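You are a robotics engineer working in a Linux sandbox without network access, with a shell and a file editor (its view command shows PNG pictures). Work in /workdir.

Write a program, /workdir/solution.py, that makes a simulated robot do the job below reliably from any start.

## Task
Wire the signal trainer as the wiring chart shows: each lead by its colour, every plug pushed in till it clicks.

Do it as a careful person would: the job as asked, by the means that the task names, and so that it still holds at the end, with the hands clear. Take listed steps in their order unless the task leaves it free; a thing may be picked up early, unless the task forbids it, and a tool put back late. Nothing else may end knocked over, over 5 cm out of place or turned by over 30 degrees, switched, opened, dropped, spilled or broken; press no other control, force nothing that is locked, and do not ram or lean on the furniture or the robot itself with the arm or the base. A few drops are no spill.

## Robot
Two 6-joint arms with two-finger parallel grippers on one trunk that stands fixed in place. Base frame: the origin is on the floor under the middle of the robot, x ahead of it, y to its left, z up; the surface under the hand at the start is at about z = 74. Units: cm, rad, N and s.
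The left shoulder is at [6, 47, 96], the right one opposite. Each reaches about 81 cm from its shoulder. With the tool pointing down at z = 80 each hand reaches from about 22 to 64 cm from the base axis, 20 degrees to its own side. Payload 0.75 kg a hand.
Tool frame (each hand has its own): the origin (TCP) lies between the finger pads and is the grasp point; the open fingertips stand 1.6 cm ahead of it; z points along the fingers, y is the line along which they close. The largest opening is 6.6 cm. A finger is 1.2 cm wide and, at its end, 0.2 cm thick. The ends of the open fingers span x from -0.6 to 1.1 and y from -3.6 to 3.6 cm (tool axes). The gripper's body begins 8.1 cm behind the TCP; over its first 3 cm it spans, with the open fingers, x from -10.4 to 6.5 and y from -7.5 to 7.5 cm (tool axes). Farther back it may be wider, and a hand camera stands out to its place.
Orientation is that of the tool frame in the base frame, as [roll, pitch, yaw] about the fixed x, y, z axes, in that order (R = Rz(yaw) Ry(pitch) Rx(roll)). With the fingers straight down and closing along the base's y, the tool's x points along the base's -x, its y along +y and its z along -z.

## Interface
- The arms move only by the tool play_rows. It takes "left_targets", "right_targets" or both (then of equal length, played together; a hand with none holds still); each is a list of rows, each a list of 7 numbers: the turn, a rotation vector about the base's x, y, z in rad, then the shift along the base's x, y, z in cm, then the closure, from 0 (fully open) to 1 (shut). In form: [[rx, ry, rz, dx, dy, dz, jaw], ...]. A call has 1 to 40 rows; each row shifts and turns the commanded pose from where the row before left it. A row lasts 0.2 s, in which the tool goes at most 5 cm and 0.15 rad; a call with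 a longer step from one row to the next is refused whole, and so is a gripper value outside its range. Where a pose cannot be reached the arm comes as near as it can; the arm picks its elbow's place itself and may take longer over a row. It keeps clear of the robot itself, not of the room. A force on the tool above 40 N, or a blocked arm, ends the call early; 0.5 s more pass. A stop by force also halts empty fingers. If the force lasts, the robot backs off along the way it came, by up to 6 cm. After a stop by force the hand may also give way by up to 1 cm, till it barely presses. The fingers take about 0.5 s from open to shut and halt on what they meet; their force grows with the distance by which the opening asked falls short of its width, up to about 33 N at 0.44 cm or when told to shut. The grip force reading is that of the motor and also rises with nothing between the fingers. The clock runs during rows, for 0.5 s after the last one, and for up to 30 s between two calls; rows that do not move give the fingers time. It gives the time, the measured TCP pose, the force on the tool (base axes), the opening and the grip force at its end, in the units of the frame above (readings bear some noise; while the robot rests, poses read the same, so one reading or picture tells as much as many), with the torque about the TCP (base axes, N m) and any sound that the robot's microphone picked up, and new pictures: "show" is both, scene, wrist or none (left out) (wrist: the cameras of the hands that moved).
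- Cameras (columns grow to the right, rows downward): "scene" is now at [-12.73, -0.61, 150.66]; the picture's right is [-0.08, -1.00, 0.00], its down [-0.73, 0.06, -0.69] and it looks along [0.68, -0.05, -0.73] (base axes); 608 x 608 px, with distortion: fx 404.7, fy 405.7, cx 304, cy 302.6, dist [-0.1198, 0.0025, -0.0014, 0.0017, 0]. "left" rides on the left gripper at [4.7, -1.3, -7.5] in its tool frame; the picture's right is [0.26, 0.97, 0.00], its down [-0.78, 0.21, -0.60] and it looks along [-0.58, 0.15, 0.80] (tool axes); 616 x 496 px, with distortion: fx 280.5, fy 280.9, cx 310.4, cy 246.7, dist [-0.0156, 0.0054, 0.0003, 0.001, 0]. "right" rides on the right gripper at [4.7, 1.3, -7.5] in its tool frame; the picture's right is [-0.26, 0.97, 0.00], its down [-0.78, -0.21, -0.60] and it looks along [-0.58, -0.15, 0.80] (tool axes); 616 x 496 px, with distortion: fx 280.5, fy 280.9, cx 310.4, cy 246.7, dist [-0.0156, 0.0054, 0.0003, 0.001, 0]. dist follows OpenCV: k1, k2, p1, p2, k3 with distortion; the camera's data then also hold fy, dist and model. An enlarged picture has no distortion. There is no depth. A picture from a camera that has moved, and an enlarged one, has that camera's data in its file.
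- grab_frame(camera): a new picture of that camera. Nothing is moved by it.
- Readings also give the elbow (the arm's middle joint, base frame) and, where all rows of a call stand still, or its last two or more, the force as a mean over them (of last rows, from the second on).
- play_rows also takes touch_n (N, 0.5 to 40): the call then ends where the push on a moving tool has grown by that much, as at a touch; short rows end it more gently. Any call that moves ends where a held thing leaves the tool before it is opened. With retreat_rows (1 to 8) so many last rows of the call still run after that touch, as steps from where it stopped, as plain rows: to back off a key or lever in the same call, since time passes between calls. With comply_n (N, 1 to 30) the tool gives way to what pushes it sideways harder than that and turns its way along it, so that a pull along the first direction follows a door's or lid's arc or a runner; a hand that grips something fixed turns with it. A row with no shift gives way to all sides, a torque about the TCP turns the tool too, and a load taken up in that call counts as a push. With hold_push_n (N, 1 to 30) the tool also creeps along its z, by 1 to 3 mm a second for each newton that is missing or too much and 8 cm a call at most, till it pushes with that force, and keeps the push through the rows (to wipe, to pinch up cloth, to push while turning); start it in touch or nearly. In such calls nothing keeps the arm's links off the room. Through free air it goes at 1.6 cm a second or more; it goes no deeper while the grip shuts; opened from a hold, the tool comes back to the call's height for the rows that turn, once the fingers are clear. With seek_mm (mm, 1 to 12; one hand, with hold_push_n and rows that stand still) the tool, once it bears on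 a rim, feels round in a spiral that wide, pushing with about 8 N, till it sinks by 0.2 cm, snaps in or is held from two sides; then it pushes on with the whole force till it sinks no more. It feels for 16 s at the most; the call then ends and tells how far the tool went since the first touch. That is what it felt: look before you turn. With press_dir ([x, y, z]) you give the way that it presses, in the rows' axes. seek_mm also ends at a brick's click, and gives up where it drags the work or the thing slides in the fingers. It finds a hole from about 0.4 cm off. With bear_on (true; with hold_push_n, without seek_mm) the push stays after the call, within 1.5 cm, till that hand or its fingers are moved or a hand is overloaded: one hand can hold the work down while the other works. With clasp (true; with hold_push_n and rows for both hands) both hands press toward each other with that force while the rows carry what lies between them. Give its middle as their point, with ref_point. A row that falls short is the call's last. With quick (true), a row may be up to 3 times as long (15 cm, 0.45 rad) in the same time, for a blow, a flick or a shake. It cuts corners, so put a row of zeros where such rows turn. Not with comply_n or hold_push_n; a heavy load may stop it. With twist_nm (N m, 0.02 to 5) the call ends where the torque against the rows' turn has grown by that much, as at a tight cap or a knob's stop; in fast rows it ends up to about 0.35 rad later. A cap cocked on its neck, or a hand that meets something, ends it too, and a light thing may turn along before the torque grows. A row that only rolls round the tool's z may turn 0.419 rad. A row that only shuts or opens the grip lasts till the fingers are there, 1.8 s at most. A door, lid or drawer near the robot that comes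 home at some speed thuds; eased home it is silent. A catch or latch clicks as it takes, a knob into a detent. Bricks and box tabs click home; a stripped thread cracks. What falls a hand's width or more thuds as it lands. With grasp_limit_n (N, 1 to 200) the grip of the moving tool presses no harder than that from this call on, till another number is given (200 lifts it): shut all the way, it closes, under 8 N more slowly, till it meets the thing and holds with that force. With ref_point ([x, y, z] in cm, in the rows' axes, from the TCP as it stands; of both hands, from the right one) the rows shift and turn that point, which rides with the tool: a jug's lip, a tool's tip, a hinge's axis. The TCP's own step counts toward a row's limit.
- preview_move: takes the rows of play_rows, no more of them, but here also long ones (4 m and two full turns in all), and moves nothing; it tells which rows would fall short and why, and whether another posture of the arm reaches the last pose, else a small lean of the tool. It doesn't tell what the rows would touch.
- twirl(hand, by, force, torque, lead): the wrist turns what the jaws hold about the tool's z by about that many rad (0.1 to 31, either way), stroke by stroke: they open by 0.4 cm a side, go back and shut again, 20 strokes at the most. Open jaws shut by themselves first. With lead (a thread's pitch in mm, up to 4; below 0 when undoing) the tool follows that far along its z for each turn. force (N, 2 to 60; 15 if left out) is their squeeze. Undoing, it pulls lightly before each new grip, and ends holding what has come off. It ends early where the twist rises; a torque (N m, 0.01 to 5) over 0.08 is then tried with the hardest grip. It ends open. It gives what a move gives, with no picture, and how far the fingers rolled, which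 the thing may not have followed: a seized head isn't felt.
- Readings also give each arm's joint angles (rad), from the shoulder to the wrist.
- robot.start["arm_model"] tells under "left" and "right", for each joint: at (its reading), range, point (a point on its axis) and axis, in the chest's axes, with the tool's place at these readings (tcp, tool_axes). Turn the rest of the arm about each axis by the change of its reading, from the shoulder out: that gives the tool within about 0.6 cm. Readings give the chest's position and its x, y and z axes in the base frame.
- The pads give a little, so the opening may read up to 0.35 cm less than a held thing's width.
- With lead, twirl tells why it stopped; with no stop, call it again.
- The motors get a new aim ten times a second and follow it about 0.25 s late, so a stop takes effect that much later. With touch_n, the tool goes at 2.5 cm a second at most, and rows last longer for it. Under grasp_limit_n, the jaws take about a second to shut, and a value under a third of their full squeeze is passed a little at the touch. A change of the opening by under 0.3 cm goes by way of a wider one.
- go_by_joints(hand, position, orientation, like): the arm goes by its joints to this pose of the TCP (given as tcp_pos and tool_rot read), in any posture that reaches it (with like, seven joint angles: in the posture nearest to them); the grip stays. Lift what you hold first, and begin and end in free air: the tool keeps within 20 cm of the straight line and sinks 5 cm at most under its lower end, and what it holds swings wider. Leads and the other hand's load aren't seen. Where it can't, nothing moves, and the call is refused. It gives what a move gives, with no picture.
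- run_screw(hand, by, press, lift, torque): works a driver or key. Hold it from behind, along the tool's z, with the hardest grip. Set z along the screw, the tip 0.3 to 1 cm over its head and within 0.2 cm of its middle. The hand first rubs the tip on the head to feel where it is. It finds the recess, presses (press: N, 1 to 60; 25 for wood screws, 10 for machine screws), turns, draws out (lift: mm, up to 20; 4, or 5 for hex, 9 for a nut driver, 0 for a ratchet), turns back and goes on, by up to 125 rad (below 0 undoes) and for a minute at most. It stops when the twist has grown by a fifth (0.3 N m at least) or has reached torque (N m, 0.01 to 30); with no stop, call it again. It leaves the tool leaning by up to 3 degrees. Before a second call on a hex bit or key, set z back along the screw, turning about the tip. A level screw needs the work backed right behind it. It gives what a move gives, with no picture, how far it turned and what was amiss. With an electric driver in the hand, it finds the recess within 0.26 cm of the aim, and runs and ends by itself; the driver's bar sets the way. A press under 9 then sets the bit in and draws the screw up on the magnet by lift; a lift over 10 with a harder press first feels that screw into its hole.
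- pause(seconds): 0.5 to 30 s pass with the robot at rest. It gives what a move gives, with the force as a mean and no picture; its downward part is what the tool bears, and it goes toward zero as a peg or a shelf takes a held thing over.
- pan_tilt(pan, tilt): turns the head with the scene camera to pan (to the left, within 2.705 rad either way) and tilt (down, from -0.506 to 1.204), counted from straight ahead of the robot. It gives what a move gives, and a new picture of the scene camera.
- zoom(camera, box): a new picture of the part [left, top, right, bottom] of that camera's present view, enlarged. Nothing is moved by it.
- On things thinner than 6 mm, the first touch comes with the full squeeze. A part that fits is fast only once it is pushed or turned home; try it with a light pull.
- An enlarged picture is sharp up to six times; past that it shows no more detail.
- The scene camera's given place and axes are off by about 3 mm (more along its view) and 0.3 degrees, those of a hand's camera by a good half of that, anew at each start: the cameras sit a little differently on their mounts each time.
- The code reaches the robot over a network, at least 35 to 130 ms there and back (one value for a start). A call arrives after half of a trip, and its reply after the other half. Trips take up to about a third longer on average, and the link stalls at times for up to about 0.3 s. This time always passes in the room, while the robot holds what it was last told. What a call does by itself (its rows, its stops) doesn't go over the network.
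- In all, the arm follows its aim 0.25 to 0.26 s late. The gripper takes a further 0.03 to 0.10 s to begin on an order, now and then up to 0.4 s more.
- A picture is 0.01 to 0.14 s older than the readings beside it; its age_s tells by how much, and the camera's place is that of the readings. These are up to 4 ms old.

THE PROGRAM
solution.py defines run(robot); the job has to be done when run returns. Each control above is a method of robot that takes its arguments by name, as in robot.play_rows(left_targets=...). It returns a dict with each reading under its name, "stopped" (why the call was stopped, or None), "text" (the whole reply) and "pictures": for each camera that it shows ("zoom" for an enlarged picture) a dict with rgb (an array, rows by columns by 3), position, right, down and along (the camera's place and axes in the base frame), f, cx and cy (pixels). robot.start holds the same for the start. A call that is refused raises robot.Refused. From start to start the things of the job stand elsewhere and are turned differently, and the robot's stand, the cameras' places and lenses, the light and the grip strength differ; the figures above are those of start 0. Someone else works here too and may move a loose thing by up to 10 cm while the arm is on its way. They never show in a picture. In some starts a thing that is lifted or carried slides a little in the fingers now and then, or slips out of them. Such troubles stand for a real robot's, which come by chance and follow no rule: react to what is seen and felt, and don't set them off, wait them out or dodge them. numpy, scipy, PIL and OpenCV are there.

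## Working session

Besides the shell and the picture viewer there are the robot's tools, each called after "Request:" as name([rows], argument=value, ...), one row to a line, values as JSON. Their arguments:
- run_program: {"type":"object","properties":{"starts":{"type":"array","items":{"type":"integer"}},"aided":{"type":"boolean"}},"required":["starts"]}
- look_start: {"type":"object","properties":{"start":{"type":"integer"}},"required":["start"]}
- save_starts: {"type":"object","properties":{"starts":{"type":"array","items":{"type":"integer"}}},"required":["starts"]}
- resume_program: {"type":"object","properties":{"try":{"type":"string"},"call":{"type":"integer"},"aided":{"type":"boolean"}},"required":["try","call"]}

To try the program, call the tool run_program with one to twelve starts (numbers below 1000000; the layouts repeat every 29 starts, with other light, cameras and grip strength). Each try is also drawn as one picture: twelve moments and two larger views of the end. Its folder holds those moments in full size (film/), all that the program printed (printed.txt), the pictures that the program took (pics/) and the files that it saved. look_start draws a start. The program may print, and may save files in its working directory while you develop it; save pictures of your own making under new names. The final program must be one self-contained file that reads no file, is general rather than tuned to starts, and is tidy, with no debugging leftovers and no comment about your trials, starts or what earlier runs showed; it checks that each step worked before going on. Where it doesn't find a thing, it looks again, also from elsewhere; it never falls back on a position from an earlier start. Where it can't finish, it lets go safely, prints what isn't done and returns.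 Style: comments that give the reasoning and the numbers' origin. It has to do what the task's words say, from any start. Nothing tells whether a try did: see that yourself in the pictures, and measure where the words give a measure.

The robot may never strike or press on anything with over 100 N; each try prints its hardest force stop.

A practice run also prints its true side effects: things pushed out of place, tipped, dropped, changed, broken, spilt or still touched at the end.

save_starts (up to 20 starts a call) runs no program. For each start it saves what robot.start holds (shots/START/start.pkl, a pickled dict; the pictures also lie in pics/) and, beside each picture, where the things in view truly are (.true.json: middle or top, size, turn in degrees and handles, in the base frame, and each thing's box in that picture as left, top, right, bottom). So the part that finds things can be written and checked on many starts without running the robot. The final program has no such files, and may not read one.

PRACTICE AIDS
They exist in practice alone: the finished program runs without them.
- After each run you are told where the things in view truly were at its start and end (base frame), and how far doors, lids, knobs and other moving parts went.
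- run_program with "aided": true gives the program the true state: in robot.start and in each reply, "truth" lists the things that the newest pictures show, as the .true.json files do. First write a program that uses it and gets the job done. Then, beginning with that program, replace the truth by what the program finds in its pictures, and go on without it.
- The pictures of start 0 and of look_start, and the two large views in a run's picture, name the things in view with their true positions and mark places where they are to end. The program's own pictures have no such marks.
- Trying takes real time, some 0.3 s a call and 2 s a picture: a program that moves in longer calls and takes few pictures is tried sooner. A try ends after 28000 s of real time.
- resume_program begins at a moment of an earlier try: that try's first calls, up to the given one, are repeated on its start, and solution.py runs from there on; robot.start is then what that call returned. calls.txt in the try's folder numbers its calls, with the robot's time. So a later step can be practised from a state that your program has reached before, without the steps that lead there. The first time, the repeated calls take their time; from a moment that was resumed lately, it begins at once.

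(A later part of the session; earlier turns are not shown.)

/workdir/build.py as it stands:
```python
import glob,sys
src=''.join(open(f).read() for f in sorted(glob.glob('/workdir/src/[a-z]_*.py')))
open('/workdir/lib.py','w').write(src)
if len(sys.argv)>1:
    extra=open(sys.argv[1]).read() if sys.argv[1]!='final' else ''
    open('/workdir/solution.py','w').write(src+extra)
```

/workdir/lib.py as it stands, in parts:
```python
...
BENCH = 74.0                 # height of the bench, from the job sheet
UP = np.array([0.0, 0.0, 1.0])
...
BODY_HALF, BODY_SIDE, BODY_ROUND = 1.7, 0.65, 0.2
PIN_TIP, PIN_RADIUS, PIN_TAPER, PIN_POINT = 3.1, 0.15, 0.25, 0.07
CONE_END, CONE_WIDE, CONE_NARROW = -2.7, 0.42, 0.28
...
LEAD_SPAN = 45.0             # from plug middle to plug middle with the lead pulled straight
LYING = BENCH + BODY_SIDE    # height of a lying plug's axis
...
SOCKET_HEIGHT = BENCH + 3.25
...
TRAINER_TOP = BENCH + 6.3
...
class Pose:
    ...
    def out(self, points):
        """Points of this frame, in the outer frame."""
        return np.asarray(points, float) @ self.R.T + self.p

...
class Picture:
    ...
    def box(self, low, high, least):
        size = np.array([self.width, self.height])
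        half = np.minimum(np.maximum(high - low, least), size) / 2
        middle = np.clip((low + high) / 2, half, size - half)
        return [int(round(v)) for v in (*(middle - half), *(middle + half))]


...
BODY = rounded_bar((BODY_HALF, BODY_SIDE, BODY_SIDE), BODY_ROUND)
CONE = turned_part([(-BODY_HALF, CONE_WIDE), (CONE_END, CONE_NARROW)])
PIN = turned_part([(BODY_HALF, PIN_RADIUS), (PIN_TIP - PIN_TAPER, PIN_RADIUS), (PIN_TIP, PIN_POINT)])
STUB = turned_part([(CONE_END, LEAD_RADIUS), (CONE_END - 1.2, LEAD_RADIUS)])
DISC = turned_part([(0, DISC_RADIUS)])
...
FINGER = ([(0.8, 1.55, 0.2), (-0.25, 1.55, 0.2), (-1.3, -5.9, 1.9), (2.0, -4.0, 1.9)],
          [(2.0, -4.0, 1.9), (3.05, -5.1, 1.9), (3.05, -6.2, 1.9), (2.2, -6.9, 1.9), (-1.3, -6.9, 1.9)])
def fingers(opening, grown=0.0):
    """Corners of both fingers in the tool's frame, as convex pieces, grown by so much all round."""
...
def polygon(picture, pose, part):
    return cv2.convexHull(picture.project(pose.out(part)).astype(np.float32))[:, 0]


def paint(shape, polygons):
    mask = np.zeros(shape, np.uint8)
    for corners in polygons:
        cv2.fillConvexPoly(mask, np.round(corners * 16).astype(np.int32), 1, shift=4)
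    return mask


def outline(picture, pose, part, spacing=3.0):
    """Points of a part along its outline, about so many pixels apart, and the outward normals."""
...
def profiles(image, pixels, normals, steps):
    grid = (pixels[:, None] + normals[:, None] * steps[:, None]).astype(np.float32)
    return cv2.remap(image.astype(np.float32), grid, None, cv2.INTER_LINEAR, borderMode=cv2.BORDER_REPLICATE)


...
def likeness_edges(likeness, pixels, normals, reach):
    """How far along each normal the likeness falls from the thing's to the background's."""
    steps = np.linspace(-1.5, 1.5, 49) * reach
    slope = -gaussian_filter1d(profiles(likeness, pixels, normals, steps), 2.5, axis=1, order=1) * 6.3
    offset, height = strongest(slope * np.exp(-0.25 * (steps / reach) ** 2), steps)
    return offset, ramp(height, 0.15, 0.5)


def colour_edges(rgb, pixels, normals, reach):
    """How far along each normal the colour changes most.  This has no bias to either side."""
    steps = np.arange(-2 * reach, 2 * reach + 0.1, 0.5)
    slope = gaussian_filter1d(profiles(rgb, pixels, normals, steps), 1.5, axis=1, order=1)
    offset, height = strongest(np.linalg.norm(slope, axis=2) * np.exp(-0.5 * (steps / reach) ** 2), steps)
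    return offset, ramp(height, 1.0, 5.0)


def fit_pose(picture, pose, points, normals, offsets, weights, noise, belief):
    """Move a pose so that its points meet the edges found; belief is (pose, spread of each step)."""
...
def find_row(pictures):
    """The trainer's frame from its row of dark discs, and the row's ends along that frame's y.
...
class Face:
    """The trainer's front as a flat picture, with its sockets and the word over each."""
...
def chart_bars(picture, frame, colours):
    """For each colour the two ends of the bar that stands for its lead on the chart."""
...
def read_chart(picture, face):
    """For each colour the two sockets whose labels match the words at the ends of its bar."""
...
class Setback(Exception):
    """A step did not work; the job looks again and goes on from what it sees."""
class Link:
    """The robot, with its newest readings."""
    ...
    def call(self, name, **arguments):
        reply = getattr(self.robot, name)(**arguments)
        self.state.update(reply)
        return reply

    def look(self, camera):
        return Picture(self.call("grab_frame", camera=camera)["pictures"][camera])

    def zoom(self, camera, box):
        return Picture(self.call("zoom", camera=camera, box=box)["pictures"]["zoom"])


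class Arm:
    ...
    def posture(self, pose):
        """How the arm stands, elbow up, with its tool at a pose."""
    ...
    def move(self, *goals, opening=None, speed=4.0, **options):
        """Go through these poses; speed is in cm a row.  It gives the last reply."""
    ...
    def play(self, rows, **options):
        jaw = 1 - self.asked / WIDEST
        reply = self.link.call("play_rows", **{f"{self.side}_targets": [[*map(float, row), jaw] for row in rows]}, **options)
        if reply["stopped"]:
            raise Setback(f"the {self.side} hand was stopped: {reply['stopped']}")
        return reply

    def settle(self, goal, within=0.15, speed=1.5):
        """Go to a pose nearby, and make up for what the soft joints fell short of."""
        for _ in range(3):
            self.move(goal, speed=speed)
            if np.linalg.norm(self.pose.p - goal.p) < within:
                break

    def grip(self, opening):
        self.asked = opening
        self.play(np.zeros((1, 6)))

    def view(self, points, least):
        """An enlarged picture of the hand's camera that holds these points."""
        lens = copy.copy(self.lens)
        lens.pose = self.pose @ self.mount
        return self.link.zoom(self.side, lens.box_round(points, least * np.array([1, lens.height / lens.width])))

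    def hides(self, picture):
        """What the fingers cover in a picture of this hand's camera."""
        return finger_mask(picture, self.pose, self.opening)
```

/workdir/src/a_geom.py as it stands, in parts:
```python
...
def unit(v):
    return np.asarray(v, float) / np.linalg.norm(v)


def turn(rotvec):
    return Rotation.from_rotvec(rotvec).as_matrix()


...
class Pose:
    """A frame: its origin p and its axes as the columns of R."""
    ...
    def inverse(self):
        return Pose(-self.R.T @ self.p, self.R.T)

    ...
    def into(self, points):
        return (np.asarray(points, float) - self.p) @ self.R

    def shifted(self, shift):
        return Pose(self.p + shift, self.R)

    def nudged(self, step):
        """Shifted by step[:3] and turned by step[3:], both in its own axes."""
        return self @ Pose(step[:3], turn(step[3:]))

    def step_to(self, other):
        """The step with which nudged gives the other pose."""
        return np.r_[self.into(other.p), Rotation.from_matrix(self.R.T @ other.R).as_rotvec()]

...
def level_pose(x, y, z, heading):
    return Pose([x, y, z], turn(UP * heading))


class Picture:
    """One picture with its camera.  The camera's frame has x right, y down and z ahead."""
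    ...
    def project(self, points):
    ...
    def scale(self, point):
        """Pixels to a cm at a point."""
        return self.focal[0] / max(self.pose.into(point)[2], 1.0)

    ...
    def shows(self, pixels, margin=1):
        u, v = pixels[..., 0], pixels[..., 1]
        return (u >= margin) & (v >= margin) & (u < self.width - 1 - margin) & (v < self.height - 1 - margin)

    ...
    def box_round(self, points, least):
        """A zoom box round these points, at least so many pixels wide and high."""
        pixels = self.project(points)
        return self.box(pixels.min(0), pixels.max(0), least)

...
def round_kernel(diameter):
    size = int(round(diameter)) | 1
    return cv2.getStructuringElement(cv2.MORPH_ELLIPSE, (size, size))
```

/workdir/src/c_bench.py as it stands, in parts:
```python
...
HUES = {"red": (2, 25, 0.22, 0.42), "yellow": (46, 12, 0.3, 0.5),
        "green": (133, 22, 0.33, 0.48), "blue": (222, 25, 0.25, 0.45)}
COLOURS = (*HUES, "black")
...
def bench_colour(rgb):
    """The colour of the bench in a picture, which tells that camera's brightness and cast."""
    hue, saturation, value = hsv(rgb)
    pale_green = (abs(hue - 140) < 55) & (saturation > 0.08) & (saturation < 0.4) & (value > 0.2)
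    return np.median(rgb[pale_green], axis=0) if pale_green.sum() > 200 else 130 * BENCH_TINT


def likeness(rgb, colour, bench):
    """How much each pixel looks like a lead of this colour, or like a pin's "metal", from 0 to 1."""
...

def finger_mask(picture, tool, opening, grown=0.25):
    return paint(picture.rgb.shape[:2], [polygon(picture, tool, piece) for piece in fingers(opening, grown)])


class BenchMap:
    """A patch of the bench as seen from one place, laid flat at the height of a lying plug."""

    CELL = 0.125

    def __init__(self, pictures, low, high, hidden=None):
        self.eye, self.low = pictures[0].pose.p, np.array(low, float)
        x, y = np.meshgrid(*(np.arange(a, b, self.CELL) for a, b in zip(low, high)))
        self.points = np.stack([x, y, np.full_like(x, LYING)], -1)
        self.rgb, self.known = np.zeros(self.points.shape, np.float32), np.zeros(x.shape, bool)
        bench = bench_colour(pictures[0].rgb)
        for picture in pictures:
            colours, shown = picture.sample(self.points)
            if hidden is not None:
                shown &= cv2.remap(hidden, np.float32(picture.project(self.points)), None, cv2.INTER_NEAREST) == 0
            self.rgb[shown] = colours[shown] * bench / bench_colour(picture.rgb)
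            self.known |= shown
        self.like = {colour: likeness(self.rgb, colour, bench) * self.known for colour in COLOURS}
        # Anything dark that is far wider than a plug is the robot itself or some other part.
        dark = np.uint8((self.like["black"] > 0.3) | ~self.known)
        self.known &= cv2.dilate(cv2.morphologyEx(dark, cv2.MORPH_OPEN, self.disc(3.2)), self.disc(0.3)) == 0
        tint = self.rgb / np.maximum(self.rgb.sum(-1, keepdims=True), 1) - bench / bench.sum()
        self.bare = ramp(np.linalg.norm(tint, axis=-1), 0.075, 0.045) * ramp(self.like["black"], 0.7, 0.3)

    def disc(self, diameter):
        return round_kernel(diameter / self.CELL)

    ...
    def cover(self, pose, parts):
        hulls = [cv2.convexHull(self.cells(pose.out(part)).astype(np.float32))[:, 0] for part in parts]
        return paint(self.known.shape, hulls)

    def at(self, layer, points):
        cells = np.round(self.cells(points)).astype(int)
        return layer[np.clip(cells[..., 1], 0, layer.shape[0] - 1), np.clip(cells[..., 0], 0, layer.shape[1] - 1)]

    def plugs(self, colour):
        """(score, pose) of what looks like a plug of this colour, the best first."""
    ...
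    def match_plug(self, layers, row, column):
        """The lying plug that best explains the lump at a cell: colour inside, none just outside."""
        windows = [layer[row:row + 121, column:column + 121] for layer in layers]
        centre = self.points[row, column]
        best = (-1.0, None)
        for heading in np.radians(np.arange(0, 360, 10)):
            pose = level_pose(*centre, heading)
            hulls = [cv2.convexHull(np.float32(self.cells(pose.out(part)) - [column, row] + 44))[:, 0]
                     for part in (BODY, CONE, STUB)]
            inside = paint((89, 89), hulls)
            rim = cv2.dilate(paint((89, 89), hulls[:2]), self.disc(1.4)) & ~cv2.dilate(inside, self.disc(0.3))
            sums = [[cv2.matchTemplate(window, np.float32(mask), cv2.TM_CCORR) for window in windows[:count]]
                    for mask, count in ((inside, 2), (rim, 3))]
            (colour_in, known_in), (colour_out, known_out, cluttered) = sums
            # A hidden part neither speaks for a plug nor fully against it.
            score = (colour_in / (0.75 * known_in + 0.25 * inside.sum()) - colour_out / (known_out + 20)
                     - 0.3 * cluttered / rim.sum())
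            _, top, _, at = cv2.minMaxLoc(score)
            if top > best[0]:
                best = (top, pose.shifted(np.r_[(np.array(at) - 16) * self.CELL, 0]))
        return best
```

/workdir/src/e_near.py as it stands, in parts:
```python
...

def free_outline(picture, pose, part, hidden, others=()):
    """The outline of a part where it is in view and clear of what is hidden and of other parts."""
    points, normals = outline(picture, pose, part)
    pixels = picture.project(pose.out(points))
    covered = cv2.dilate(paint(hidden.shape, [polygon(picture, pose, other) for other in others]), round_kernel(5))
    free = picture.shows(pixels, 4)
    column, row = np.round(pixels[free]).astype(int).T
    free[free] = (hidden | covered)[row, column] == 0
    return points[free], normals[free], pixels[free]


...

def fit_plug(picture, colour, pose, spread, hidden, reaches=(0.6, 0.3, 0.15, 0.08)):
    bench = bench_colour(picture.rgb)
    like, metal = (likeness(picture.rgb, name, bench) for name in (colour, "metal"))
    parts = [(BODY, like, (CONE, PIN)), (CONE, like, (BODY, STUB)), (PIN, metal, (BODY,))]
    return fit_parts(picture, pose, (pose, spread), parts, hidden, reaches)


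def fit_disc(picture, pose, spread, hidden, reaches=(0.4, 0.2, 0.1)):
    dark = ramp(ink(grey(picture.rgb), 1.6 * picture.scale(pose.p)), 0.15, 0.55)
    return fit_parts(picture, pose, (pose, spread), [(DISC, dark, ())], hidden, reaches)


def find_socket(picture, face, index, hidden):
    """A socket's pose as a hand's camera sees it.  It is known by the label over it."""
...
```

View /tmp/a.png

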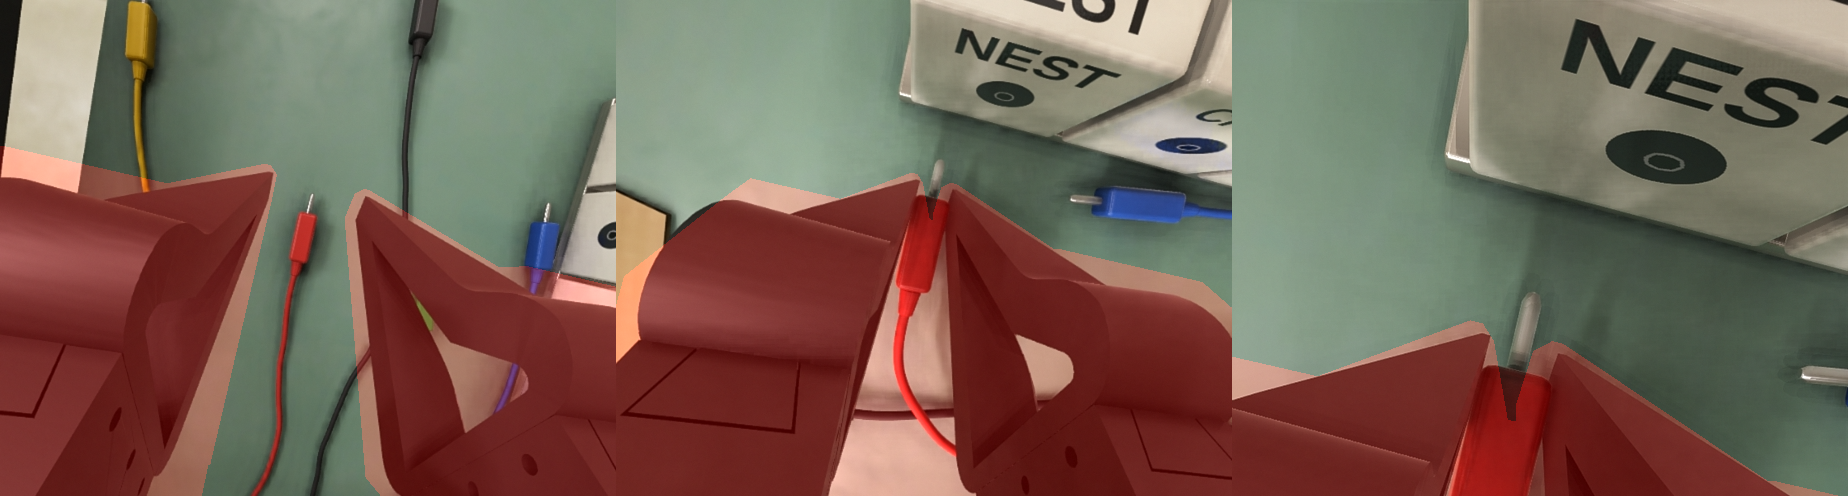

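```bash
cd /workdir && python3 - <<'EOF'
s=open('/workdir/src/e_near.py').read()
old=s[s.index("def free_outline"):s.index("def fit_plug")]
new='''def free_outline(picture, pose, part, others):
    """The outline of a part where it is in view and clear of the other parts."""
    points, normals = outline(picture, pose, part)
    pixels = picture.project(pose.out(points))
    covered = paint(picture.rgb.shape[:2], [polygon(picture, pose, other) for other in others])
    free = picture.shows(pixels, 4) & (profiles(covered, pixels, normals, np.array([-2, 0, 2])).max(1) == 0)
    return points[free], normals[free], pixels[free]


def fit_parts(picture, pose, spread, parts, hidden, reaches):
    """Fit a pose to the edges of its parts, given as (points, likeness, parts that cover it).

    Edges in the likeness draw it in, over these reaches in cm; then those in the colours, which
    are sharper, settle it.  It also gives the share of the outline that lies on an edge."""
    belief, share = (pose, spread), 0.0
    for reach in (*reaches, 0, 0):
        found = []
        span = max(reach * picture.scale(pose.p), 3.0)
        for part, like, others in parts:
            points, normals, pixels = free_outline(picture, pose, part, others)
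            if len(points):
                offsets, weights = likeness_edges(like, pixels, normals, span)
                if reach == 0:
                    offsets, sharp = colour_edges(picture.rgb, pixels, normals, 2.0)
                    weights = weights * sharp
                # An edge with a finger on its outer side may be that finger's own.
                beyond = profiles(hidden, pixels + normals * offsets[:, None], normals, np.array([4, 6]))
                found.append((points, normals, offsets, weights * (1 - beyond.max(1))))
        if not found:
            return pose, 0.0
        points, normals, offsets, weights = map(np.concatenate, zip(*found))
        pose, misses = fit_pose(picture, pose, points, normals, offsets, weights, span / 3 if reach else 0.5, belief)
        share = np.sum((abs(misses) < 1.5) & (weights > 0.3)) / max(len(weights), 20)
    return pose, share


'''
s=s.replace(old,new).replace("fit_parts(picture, pose, (pose, spread), ","fit_parts(picture, pose, spread, ")
open('/workdir/src/e_near.py','w').write(s)
s=open('/workdir/src/c_bench.py').read()
old=s[s.index("def finger_mask"):s.index("class BenchMap")]
new='''def finger_mask(picture, tool, opening):
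    """The fingers in a hand's picture: what is grey where they are, give or take 3 mm."""
    near = paint(picture.rgb.shape[:2], [polygon(picture, tool, piece) for piece in fingers(opening, 0.3)])
    bench = bench_colour(picture.rgb)
    dull = (likeness(picture.rgb, "metal", bench) > 0.4) | ((picture.rgb / bench).max(-1) < 0.4)
    return near & cv2.morphologyEx(np.uint8(dull), cv2.MORPH_CLOSE, round_kernel(3))


'''
s=s.replace(old,new)
s=s.replace("- 0.3 * cluttered / rim.sum())","- 0.4 * cluttered / (known_out + 20))")
s=s.replace('''shown &= cv2.remap(hidden, np.float32(picture.project(self.points)), None, cv2.INTER_NEAREST) == 0''','''pixels = np.float32(picture.project(self.points))
                shown &= cv2.remap(cv2.dilate(hidden, round_kernel(5)), pixels, None, cv2.INTER_NEAREST) == 0''')
open('/workdir/src/c_bench.py','w').write(s)
EOF
cat > src/g_plan.py <<'EOF'


# ---------------------------------------------------------------- how to hold a plug, and where

GRIP_OPENING = 2.4       # leaves 5 mm on each side of a plug
# A plug goes in with the hand's camera over its pin.  The fingers then have to slant by this much
# for the camera to stay in front of the trainer; more would put the hand's bracket on the bench.
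PLUG_IN_PITCH = np.radians(28)
LOOK_GAP, LOOK_RISE = 3.0, 6.0      # from here the socket and its label are well inside the picture
HOVER = 9.0
ROBOT_FRONT, ROBOT_TOP = 18.3, 83.5      # the robot's own base plate, measured from a hand's camera

# over: the camera is on the pin's side.  pitch: the fingers slant toward the pin.  lean: the hand
# rolls about the plug, to its left.  at: where along the plug the pads meet it.
Hold = namedtuple("Hold", "over pitch lean at")


def tool_on_plug(hold):
    """The tool's pose in the frame of a lying plug, with a fingertip just on the bench."""
    rolled = turn([-hold.lean, 0, 0])
    axes = rolled @ turn([0, -hold.pitch, 0]) @ np.diag([1, -1, -1] if hold.over else [-1, 1, -1])
    lowest = (np.vstack(fingers(GRIP_OPENING)) @ axes.T)[:, 2].min()
    pads = axes @ [0.27, 0, 1.0]
    return Pose(rolled @ [hold.at - pads[0], 0, (-BODY_SIDE - lowest) / np.cos(hold.lean)], axes)


def raised(plug, hold, height):
    """The tool's pose so high over its grasp of a plug, the plug staying between the fingers."""
    return plug @ tool_on_plug(hold).shifted(turn([-hold.lean, 0, 0]) @ UP * height)


def plug_before(socket, lean, gap, rise=0.0):
    """A plug's pose with its pin so far in front of a socket; a gap below 0 is inside it."""
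    return socket @ Pose([-PIN_TIP - gap, 0, rise], turn([-lean, 0, 0]))


def between(*corners):
    """Points about 1 cm apart along the lines from corner to corner."""
    corners = np.array(corners, float)
    return np.vstack([np.linspace(a, b, int(np.linalg.norm(b - a)) + 2) for a, b in zip(corners, corners[1:])])


# The hand behind its fingers, from the job sheet: finger rails, camera, bracket and motor.
HAND = np.vstack([between([x, -y, z], [x, y, z], [-x2, y, z], [-x2, -y, z], [x, -y, z]) for x, x2, y, z in (
    (2.5, 2.5, 7.5, -8.1), (2.5, 2.5, 7.5, -11), (6.5, 10.4, 2.6, -8.1), (6.5, 10.4, 2.6, -13), (3, 3, 3, -20))])


class Room:
    """What a hand has to keep clear of, as boxes in the trainer's frame."""

    def __init__(self, face, filled):
        self.frame, floor = face.frame, BENCH - SOCKET_HEIGHT
        left, right = face.places.max() + 3.2, face.places.min() - 3.2
        boxes = [([0, right, floor], [8, left, TRAINER_TOP - SOCKET_HEIGHT]),
                 ([2, right, floor], [8, left, TRAINER_TOP + 2.3 - SOCKET_HEIGHT]),     # button, sensors, lamp
                 ([6, -200, floor], [60, 200, 60])]                                     # the charts behind it
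        boxes += [([CONE_END - BODY_HALF - 1, face.places[k] - 0.8, -0.8], [0, face.places[k] + 0.8, 0.8]) for k in filled]
        self.low, self.high = map(np.array, zip(*boxes))

    def clearance(self, tool, opening):
        """The least gap between hand and room, after allowing for a slant that is 3 degrees off."""
        blades = [between(*((x, side * (opening / 2 + thick), z) for x, z, thick in (*FINGER[0], FINGER[0][0])))
                  for side in (-1, 1)]
        own = np.vstack([HAND, *blades])
        points = tool.out(own)
        local = self.frame.into(points)[:, None]
        gaps = np.maximum(self.low - local, local - self.high).max(-1).min(-1)
        gaps = np.minimum(gaps, np.maximum(points[:, 0] - ROBOT_FRONT, points[:, 2] - ROBOT_TOP))
        gaps[:len(HAND)] = np.minimum(gaps[:len(HAND)], points[:len(HAND), 2] - BENCH)
        return np.min(gaps - 0.05 * np.linalg.norm(own, axis=1))


class Planner:
    """Chooses hands, holds and resting places for what one look at the bench shows."""

    def __init__(self, arms, face, room, bench):
        self.arms, self.face, self.room, self.bench = arms, face, room, bench

    def socket_way(self, index):
        """(cost, arm, lean) of the easiest way to push a plug into a socket."""
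        socket, ways = self.face.socket(index), []
        held = tool_on_plug(Hold(True, PLUG_IN_PITCH, 0, 0))
        for arm, lean in itertools.product(self.arms, np.radians(np.arange(-35, 36, 5))):
            tools = [plug_before(socket, lean, gap, rise) @ held for gap, rise in ((LOOK_GAP, LOOK_RISE), (3, 0), (-1.4, 0))]
            strain = max(arm.strain(tool) for tool in tools)
            if strain < 1.1 and self.room.clearance(tools[-1], GRIP_OPENING) > 0:
                ways.append((strain ** 2 + 2.5 * lean ** 2, arm, lean))
        return sorted(ways, key=lambda way: way[0])

    def clutter(self, colour, plug, at):
        """How much of the fingers' way to this place on a plug is taken by other things."""
        own = cv2.dilate(self.bench.cover(plug, (BODY, CONE, STUB, PIN)), self.bench.disc(0.9))
        foreign = np.max([like for other, like in self.bench.like.items() if other not in (colour, "black")], axis=0)
        taken = np.maximum(foreign, (1 - self.bench.bare) * (1 - own) * self.bench.known)
        x, y = np.meshgrid(np.arange(at - 1.2, at + 1.05, 0.125), np.arange(-1.7, 1.75, 0.125))
        points = plug.out(np.stack([x, y, np.where(abs(y) < BODY_SIDE, 0.5, -0.3)], -1))
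        return float(np.mean(self.bench.at(taken, points)))

    def holds(self, arm, colour, plug, overs, pitches, places):
        """(cost, hold) for each way in which this arm can pick up a plug, the cheapest first."""
        clutter = {at: self.clutter(colour, plug, at) for at in places}
        found = []
        for hold in map(Hold._make, itertools.product(overs, pitches, np.radians([0, -10, 10, -20, 20, -27, 27]), places)):
            tool = raised(plug, hold, 0)
            strain = max(arm.strain(tool), arm.strain(raised(plug, hold, HOVER)))
            if strain < 1:
                gap = min(self.room.clearance(raised(plug, hold, height), GRIP_OPENING) for height in (0, 3))
                if gap > -0.25:
                    found.append((strain ** 2 + 8 * hold.lean ** 2 + 0.4 * abs(hold.at) + 25 * clutter[hold.at]
                                  + 4 * max(0.4 - gap, 0), hold))
        return sorted(found, key=lambda pair: pair[0])

    @staticmethod
    def turns_short(arm, start, goal):
        """Whether the hand gets there by the short way round, which does not wind up the lead."""
        return abs(arm.posture(goal).roll - arm.posture(start).roll) < np.pi

    def direct(self, colour, plug, index):
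        """(cost, arm, hold, lean) to take a plug from where it lies into a socket, or None."""
        options, socket = [], self.face.socket(index)
        for arm in self.arms:
            for cost, _, lean in [way for way in self.socket_way(index) if way[1] is arm][:1]:
                goal = plug_before(socket, lean, 0) @ tool_on_plug(Hold(True, PLUG_IN_PITCH, 0, 0))
                options += [(cost + more, arm, hold, lean)
                            for more, hold in self.holds(arm, colour, plug, [True], [PLUG_IN_PITCH], (0, -0.6))
                            if abs(hold.lean) < 0.36 and more < 3 and self.turns_short(arm, raised(plug, hold, 0), goal)]
        return min(options, key=lambda option: option[0], default=None)

    def resting_places(self, colour, index, anchor):
        """(cost, pose) of clear places from which a plug can go straight into this socket."""
        _, arm, _ = self.socket_way(index)[0]
        bench, socket = self.bench, self.face.socket(index)
        own = cv2.dilate(np.uint8(bench.like[colour] > 0.3), bench.disc(0.9))
        taken = np.uint8((bench.bare < 0.5) & (own == 0) | ~bench.known)
        room = cv2.distanceTransform(1 - taken, cv2.DIST_L2, 5) * bench.CELL
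        hold, places = Hold(True, PLUG_IN_PITCH, 0, 0), []
        for back, aside, heading in itertools.product(np.arange(11, 24, 2.0), np.arange(-24, 25, 2.0), (0.1, 0.5)):
            plug = socket @ level_pose(-back, aside, LYING - SOCKET_HEIGHT, heading * arm.outward)
            if anchor is not None and np.linalg.norm(plug.p - anchor) > 0.72 * LEAD_SPAN:
                continue
            free = bench.at(room, plug.out([[-1.5, 0, 0], [0, 0, 0], [1.5, 0, 0]])).min()
            # The lead is springy and may swing a plug round a little when it is let go.
            strain = max(arm.strain(raised(plug.nudged([0, 0, 0, 0, 0, swing]), hold, 0)) for swing in (-0.35, 0.35))
            if strain < 1 and self.room.clearance(raised(plug, hold, 0), GRIP_OPENING) > 1.2:
                places.append((strain ** 2 + 0.03 * np.hypot(back, aside) + 0.5 * max(3.5 - free, 0) ** 2, plug))
        return sorted(places, key=lambda pair: pair[0])

    def relay(self, colour, plug, index, anchor):
        """(cost, arm, hold, place, hold there) to lay a plug down ready for a socket, or None."""
        places, options = self.resting_places(colour, index, anchor), []
        for arm in self.arms:
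            holds = self.holds(arm, colour, plug, (False, True), np.radians([0, -15, 15, 28]), (0, -0.9, 0.9, -2.2, -3.3))
            for over in (False, True):
                for cost, hold in [pair for pair in holds if pair[1].over == over][:8]:
                    start = raised(plug, hold, 0)
                    for (more, place), lean in itertools.product(places[:120], np.radians([0, -18, 18])):
                        tool = raised(place, hold._replace(lean=lean), 0)
                        strain = arm.strain(tool)
                        if strain < 1 and self.turns_short(arm, start, tool):
                            options.append((cost + more + strain ** 2 + 5 * lean ** 2 + abs(hold.pitch)
                                            + 0.03 * np.linalg.norm(place.p - plug.p), arm, hold, place, hold._replace(lean=lean)))
        for option in sorted(options, key=lambda option: option[0]):
            if self.room.clearance(raised(option[3], option[4], 0), GRIP_OPENING) > 1:
                return option
        return None
EOF
cat > src/h_job.py <<'EOF'


# ---------------------------------------------------------------- the job

def trace(*items):
    print(*(np.round(item, 2) if isinstance(item, (np.ndarray, float)) else item for item in items))


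def angles(pose):
    return np.degrees(Rotation.from_matrix(pose.R).as_euler("xyz")).round(1)


class Job:
    def __init__(self, robot):
        self.link = Link(robot)
        self.arms = [Arm(self.link, side) for side in ("left", "right")]
        self.face = self.wiring = self.room = self.view = None
        self.filled = {}         # socket -> colour of the plug in it

    # ---- looking with the head

    def park_pose(self, arm):
        """Beside its own shoulder a hand hides nothing of the leads; it keeps its wrist's roll."""
        pose = Pose([30, 42 * arm.outward, 100], np.diag([-1, 1, -1]))
        twist = np.clip(arm.posture(arm.pose).roll, -2.4, 2.4) - arm.posture(pose).roll
        return pose.nudged([0, 0, 0, 0, 0, twist])

    def park(self):
        for arm in self.arms:
            goal = self.park_pose(arm)
            if np.linalg.norm(arm.pose.p - goal.p) > 4:
                if self.room is None:
                    arm.move(goal)
                else:
                    self.travel(arm, goal, HOVER)

    def aim_head(self, pan, tilt):
        self.view = Picture(self.link.call("pan_tilt", pan=pan, tilt=tilt)["pictures"]["scene"])

    def bench_pictures(self):
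        """Two enlarged pictures, which hold the bench as far as the arms reach."""
        halves = ([[x, side * y, BENCH] for x in (21, 60) for y in (-2, 52)] for side in (-1, 1))
        return [self.link.zoom("scene", self.view.box_round(np.array(half), 0)) for half in halves]

    def study(self, pictures):
        """Find the sockets and read the chart; whether that worked."""
        row = find_row(pictures)
        if row is None:
            return False
        frame, reach = row[0], row[1] + 8
        thirds = ([[0, reach * (middle + y), z] for y in (-0.35, 0.35) for z in (-3, 3)] for middle in (-2 / 3, 0, 2 / 3))
        face = Face(frame, reach, [self.link.zoom("scene", self.view.box_round(frame.out(third), 0)) for third in thirds])
        bars = chart_bars(self.view, frame, HUES)
        if len(bars) < 2:
            return False
        ends = np.vstack(list(bars.values()))
        middle, half = (ends.min(0) + ends.max(0)) / 2, 1.35 * np.ptp(ends[:, 0])
        self.wiring = read_chart(self.link.zoom("scene", self.view.box(middle - half, middle + half, 0)), face)
        self.face, self.room = face, Room(face, self.filled)
        return self.wiring is not None

    def map_bench(self, pictures, low=(16, -58), high=(60, 58), hidden=None):
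        bench = BenchMap(pictures, low, high, hidden)
        # The trainer, and the plugs that are in it, are not part of the bench.
        local = self.face.frame.into(bench.points)
        beside = (local[..., 1] > self.face.places.max() + 3.2) | (local[..., 1] < self.face.places.min() - 3.2)
        bench.known &= local[..., 0] < np.where(beside, 6, -0.4)
        for index in self.filled:
            seated = plug_before(self.face.socket(index), 0, BODY_HALF - PIN_TIP)
            bench.known &= cv2.dilate(bench.cover(seated, (BODY, CONE)), bench.disc(1.0)) == 0
        return bench

    # ---- moving

    def travel(self, arm, goal, height, opening=None):
        """Go to a pose by the first way that is clear: straight, or at least so high over the bench."""
        start = arm.pose

        def lifted(pose, level):
            return pose.shifted(UP * max(level - pose.p[2], 0))

        def drawn_in(pose, level):
            home = np.array([34, 22 * arm.outward, level])
            return Pose(home + (lifted(pose, level).p - home) * 0.6, pose.R)

        ways = []
        for level in BENCH + height + np.array([0, 3, 7]):
            ways += [[lifted(start, level), lifted(goal, level), goal],
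                     [lifted(start, level), drawn_in(start, level), drawn_in(goal, level), lifted(goal, level), goal]]
        risks = []
        for way in ways:
            way[:] = [b for a, b in zip([start, *way], way) if np.abs(a.step_to(b)).max() > 0.01]
            poses = [pose for a, b in zip([start, *way], way) for pose in arm.way(a, b, 2.0)] or [goal]
            # The ends were planned with their own margins; between them the readings may be 2 cm off.
            ends = [min(np.linalg.norm(pose.p - start.p), np.linalg.norm(pose.p - goal.p)) for pose in poses]
            risks.append(max(max(min(0.4 * end - 1, 2) - self.room.clearance(pose, opening or arm.opening),
                                 5 * (arm.strain(pose) - 1.25)) for pose, end in zip(poses, ends)))
            if risks[-1] <= 0:
                break
        trace("  travel", arm.side, goal.p, np.array(risks))
        arm.move(*(ways[int(np.argmin(risks))] or [goal]), opening=opening)

    # ---- picking up and laying down

    def lying_plug(self, arm, colour, expected):
        """The plug near where it is expected, as the hand's camera sees it from above."""
        picture = self.link.look(arm.side)
        hidden = arm.hides(picture)
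        bench = BenchMap([picture], expected.p[:2] - 10, expected.p[:2] + 10, hidden)
        for score, pose in bench.plugs(colour):
            step = expected.step_to(pose)
            trace("  seen", score, step)
            if score > 0.35 and np.linalg.norm(step[:2]) < 4.5 and abs(step[5]) < 0.6:
                pose, share = fit_plug(picture, colour, pose, [1, 1, 1.5, 0.05, 0.05, 0.2], hidden)
                trace("  hover fit", pose.p, angles(pose), share)
                if share > 0.4:
                    return pose
        raise Setback(f"the {colour} plug is not where the head saw it")

    def refit(self, arm, colour, plug, spread, least):
        picture = arm.view(plug.out([[x, y, 0] for x in (-3.6, 3.8) for y in (-1.3, 1.3)]), 150)
        fitted, share = fit_plug(picture, colour, plug, spread, arm.hides(picture))
        trace("  refit", plug.step_to(fitted) * [1, 1, 1, 57, 57, 57], angles(fitted), share)
        if share < least:
            raise Setback(f"the {colour} plug does not show where it should")
        return fitted

    def pick(self, arm, colour, plug, hold, exact):
        """Take a plug from the bench; its pose in the tool's frame, and how far the readings are off."""
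        self.travel(arm, raised(plug, hold, HOVER), HOVER, opening=4.5)
        plug = self.lying_plug(arm, colour, plug)
        arm.move(raised(plug, hold, 3.0), opening=GRIP_OPENING, speed=2.0)
        plug = self.refit(arm, colour, plug, [0.4, 0.4, 0.7, 0.04, 0.04, 0.1], 0.4)
        arm.settle(raised(plug, hold, 1.0), 0.25)
        arm.move(raised(plug, hold, -0.1), speed=1.0)
        if exact:
            plug = self.refit(arm, colour, plug, [0.2, 0.2, 0.3, 0.03, 0.03, 0.05], 0.4)
            miss = raised(plug, hold, 0).p - arm.pose.p
            trace("  grasp miss", plug.R.T @ miss)
            if np.linalg.norm(miss) > 0.25:
                arm.move(raised(plug, hold, -0.05), speed=1.0)
        held = arm.pose.inverse() @ plug
        arm.grip(0.0)
        trace("  gripped", arm.opening)
        if not (1.08 < arm.opening < 1.36 if exact else 0.15 < arm.opening < 1.9):
            raise Setback(f"the fingers closed to {arm.opening} cm on the {colour} plug")
        # The pads centre the plug and square it up; only its slant and place between them remain.
        pin = unit(held.R[:, 0] * [1, 0, 1])
        side = np.array([0, np.sign(held.R[1, 1]), 0])
        return Pose(held.p * [1, 0, 1], np.column_stack([pin, side, np.cross(pin, side)])), plug.p[2] - LYING

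    def let_go(self, arm, opening=GRIP_OPENING):
        arm.grip(opening)

    def lay_down(self, arm, place, hold, offset):
        place = place.shifted(UP * offset)
        self.travel(arm, raised(place, hold, 3.0), 5.0)
        arm.move(raised(place, hold, 0.0), speed=1.0)
        arm.grip(GRIP_OPENING + 0.4)
        arm.move(raised(place, hold, 4.0), speed=2.0)

    def relay(self, colour, plug, arm, hold, place, hold_there):
        _, offset = self.pick(arm, colour, plug, hold, False)
        arm.move(arm.pose.shifted(raised(plug, hold, 3.0).p - raised(plug, hold, 0).p), speed=2.0)
        self.lay_down(arm, place, hold_there, offset)

    # ---- plugging in

    def socket_in_view(self, arm, index, plug):
        picture = arm.view(self.face.socket(index).out([[x, y, z] for x in (-2, 2) for y in (-5, 5) for z in (-1, 3)]), 280)
        hidden = arm.hides(picture) | paint(picture.rgb.shape[:2], [polygon(picture, plug, part) for part in (BODY, PIN)])
        return find_socket(picture, self.face, index, hidden)

    def refit_socket(self, arm, socket, plug, spread):
        picture = arm.view(socket.out(DISC * (1.3 + spread)), 105)
        covered = paint(picture.rgb.shape[:2], [polygon(picture, plug, part) for part in (BODY, PIN)])
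        hidden = arm.hides(picture) | cv2.dilate(covered, round_kernel(0.2 * picture.scale(plug.p)))
        fitted, share = fit_disc(picture, socket, [spread, spread, spread, 0.005, 0.06 * spread + 0.01, 0.06 * spread + 0.01], hidden)
        trace("  disc", socket.step_to(fitted) * [1, 1, 1, 57, 57, 57], angles(fitted), share)
        if share < 0.4:
            raise Setback("the socket does not show where it should")
        return fitted

    def line_up(self, arm, colour, index, held, lean):
        """Bring the pin to 3 mm before its socket; the socket's pose and the plug's in the hand."""
        def tool(socket, gap, rise=0.0):
            return plug_before(socket, lean, gap, rise) @ held.inverse()

        self.travel(arm, tool(self.face.socket(index), LOOK_GAP, LOOK_RISE), 6.0)
        socket = self.socket_in_view(arm, index, arm.pose @ held)
        if socket is None:
            raise Setback("the hand's camera does not find the socket")
        trace("  socket", self.face.socket(index).step_to(socket) * [1, 1, 1, 57, 57, 57])
        arm.move(tool(socket, 3.0), tool(socket, 2.0), speed=1.5)
        held = arm.pose.inverse() @ self.refit(arm, colour, arm.pose @ held, [0.4, 0.15, 0.3, 0.03, 0.06, 0.03], 0.25)
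        socket = self.refit_socket(arm, socket, arm.pose @ held, 0.6)
        for gap in (1.2, 0.7, 0.3):
            arm.move(tool(socket, gap), speed=0.6)
            socket = self.refit_socket(arm, socket, arm.pose @ held, 0.15)
            trace("  tip", socket.into((arm.pose @ held).out([PIN_TIP, 0, 0])), angles(socket.inverse() @ arm.pose @ held))
        return socket, held
EOF
cat > dev.py <<'EOF'


import pickle, traceback
np.set_printoptions(precision=2, suppress=True, linewidth=200)
LOG = []
_call = Link.call
def logged(self, name, **k):
    r = _call(self, name, **k)
    r2 = {a: b for a, b in r.items()}
    if 'pictures' in r2:
        r2['pictures'] = {c: {**p, 'rgb': cv2.imencode('.png', np.ascontiguousarray(p['rgb']))[1].tobytes()} for c, p in r['pictures'].items()}
    LOG.append((name, k, r2))
    return r
Link.call = logged
_trace = trace
def trace(*items):
    _trace(f'[{len(LOG)-1}]', *items)

def main(robot, go):
    LOG.append(('start', {}, robot.start))
    try:
        go(robot)
    except Exception:
        traceback.print_exc(file=__import__('sys').stdout)
    finally:
        pickle.dump(LOG, open('log.pkl', 'wb'))
        print('\n' * 40 + 'end')
EOF
cat dev.py > x1.py; cat >> x1.py <<'EOF'

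def run(robot):
    main(robot, go)

def go(robot):
    job = Job(robot); job.park(); job.aim_head(0, 0.85)
    pics = job.bench_pictures()
    print(job.study(pics), job.wiring, job.face.places)
    bench = job.map_bench(pics)
    pl = Planner(job.arms, job.face, job.room, bench)
    opts = []
    for c in COLOURS:
        for sc, p in bench.plugs(c)[:2]:
            for k in job.wiring[c]:
                o = pl.direct(c, p, k)
                trace(c, sc, p.p, angles(p)[2], k, o and (round(o[0], 2), o[1].side, np.round(o[2], 2), round(o[3], 2)))
                if o: opts.append((o[0], c, p, k, o))
    want = COLOURS[int(abs(robot.start['left_tcp_pos'][0]) * 100) % 5]
    _, c, p, k, (_, arm, hold, lean) = min(opts, key=lambda o: o[0] - 3 * (o[1] == want))
    trace('DO', c, k, arm.side, lean)
    held, _ = job.pick(arm, c, p, hold, True)
    arm.move(arm.pose.shifted(UP * 3), speed=2)
    socket, held = job.line_up(arm, c, k, held, lean)
    for step in range(9):
        r = arm.play([[0, 0, 0, *(socket.R[:, 0] * 0.15)]] * 2)
        trace('push', step, socket.into((arm.pose @ held).out([PIN_TIP, 0, 0])), r[arm.side + '_ft_force'], [a + str(r[a]) for a in r if 'sound' in a or 'hear' in a or 'click' in a + str(r[a]) and a not in ('text', 'pictures')])
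        pic = arm.view((arm.pose @ held).out([[x, y, 0] for x in (-3.3, 4.5) for y in (-1.3, 1.3)]), 150)
    arm.grip(2.2)
    arm.view((arm.pose @ held).out([[x, y, 0] for x in (-3.3, 4.5) for y in (-1.3, 1.3)]), 150)
    arm.move(arm.pose.shifted(-arm.pose.R[:, 2] * 5), speed=1)
    job.link.look(arm.side)
    job.park()
    job.bench_pictures()
EOF
python3 build.py x1.py && python3 -c "import solution"
```

```text
(no output)
```

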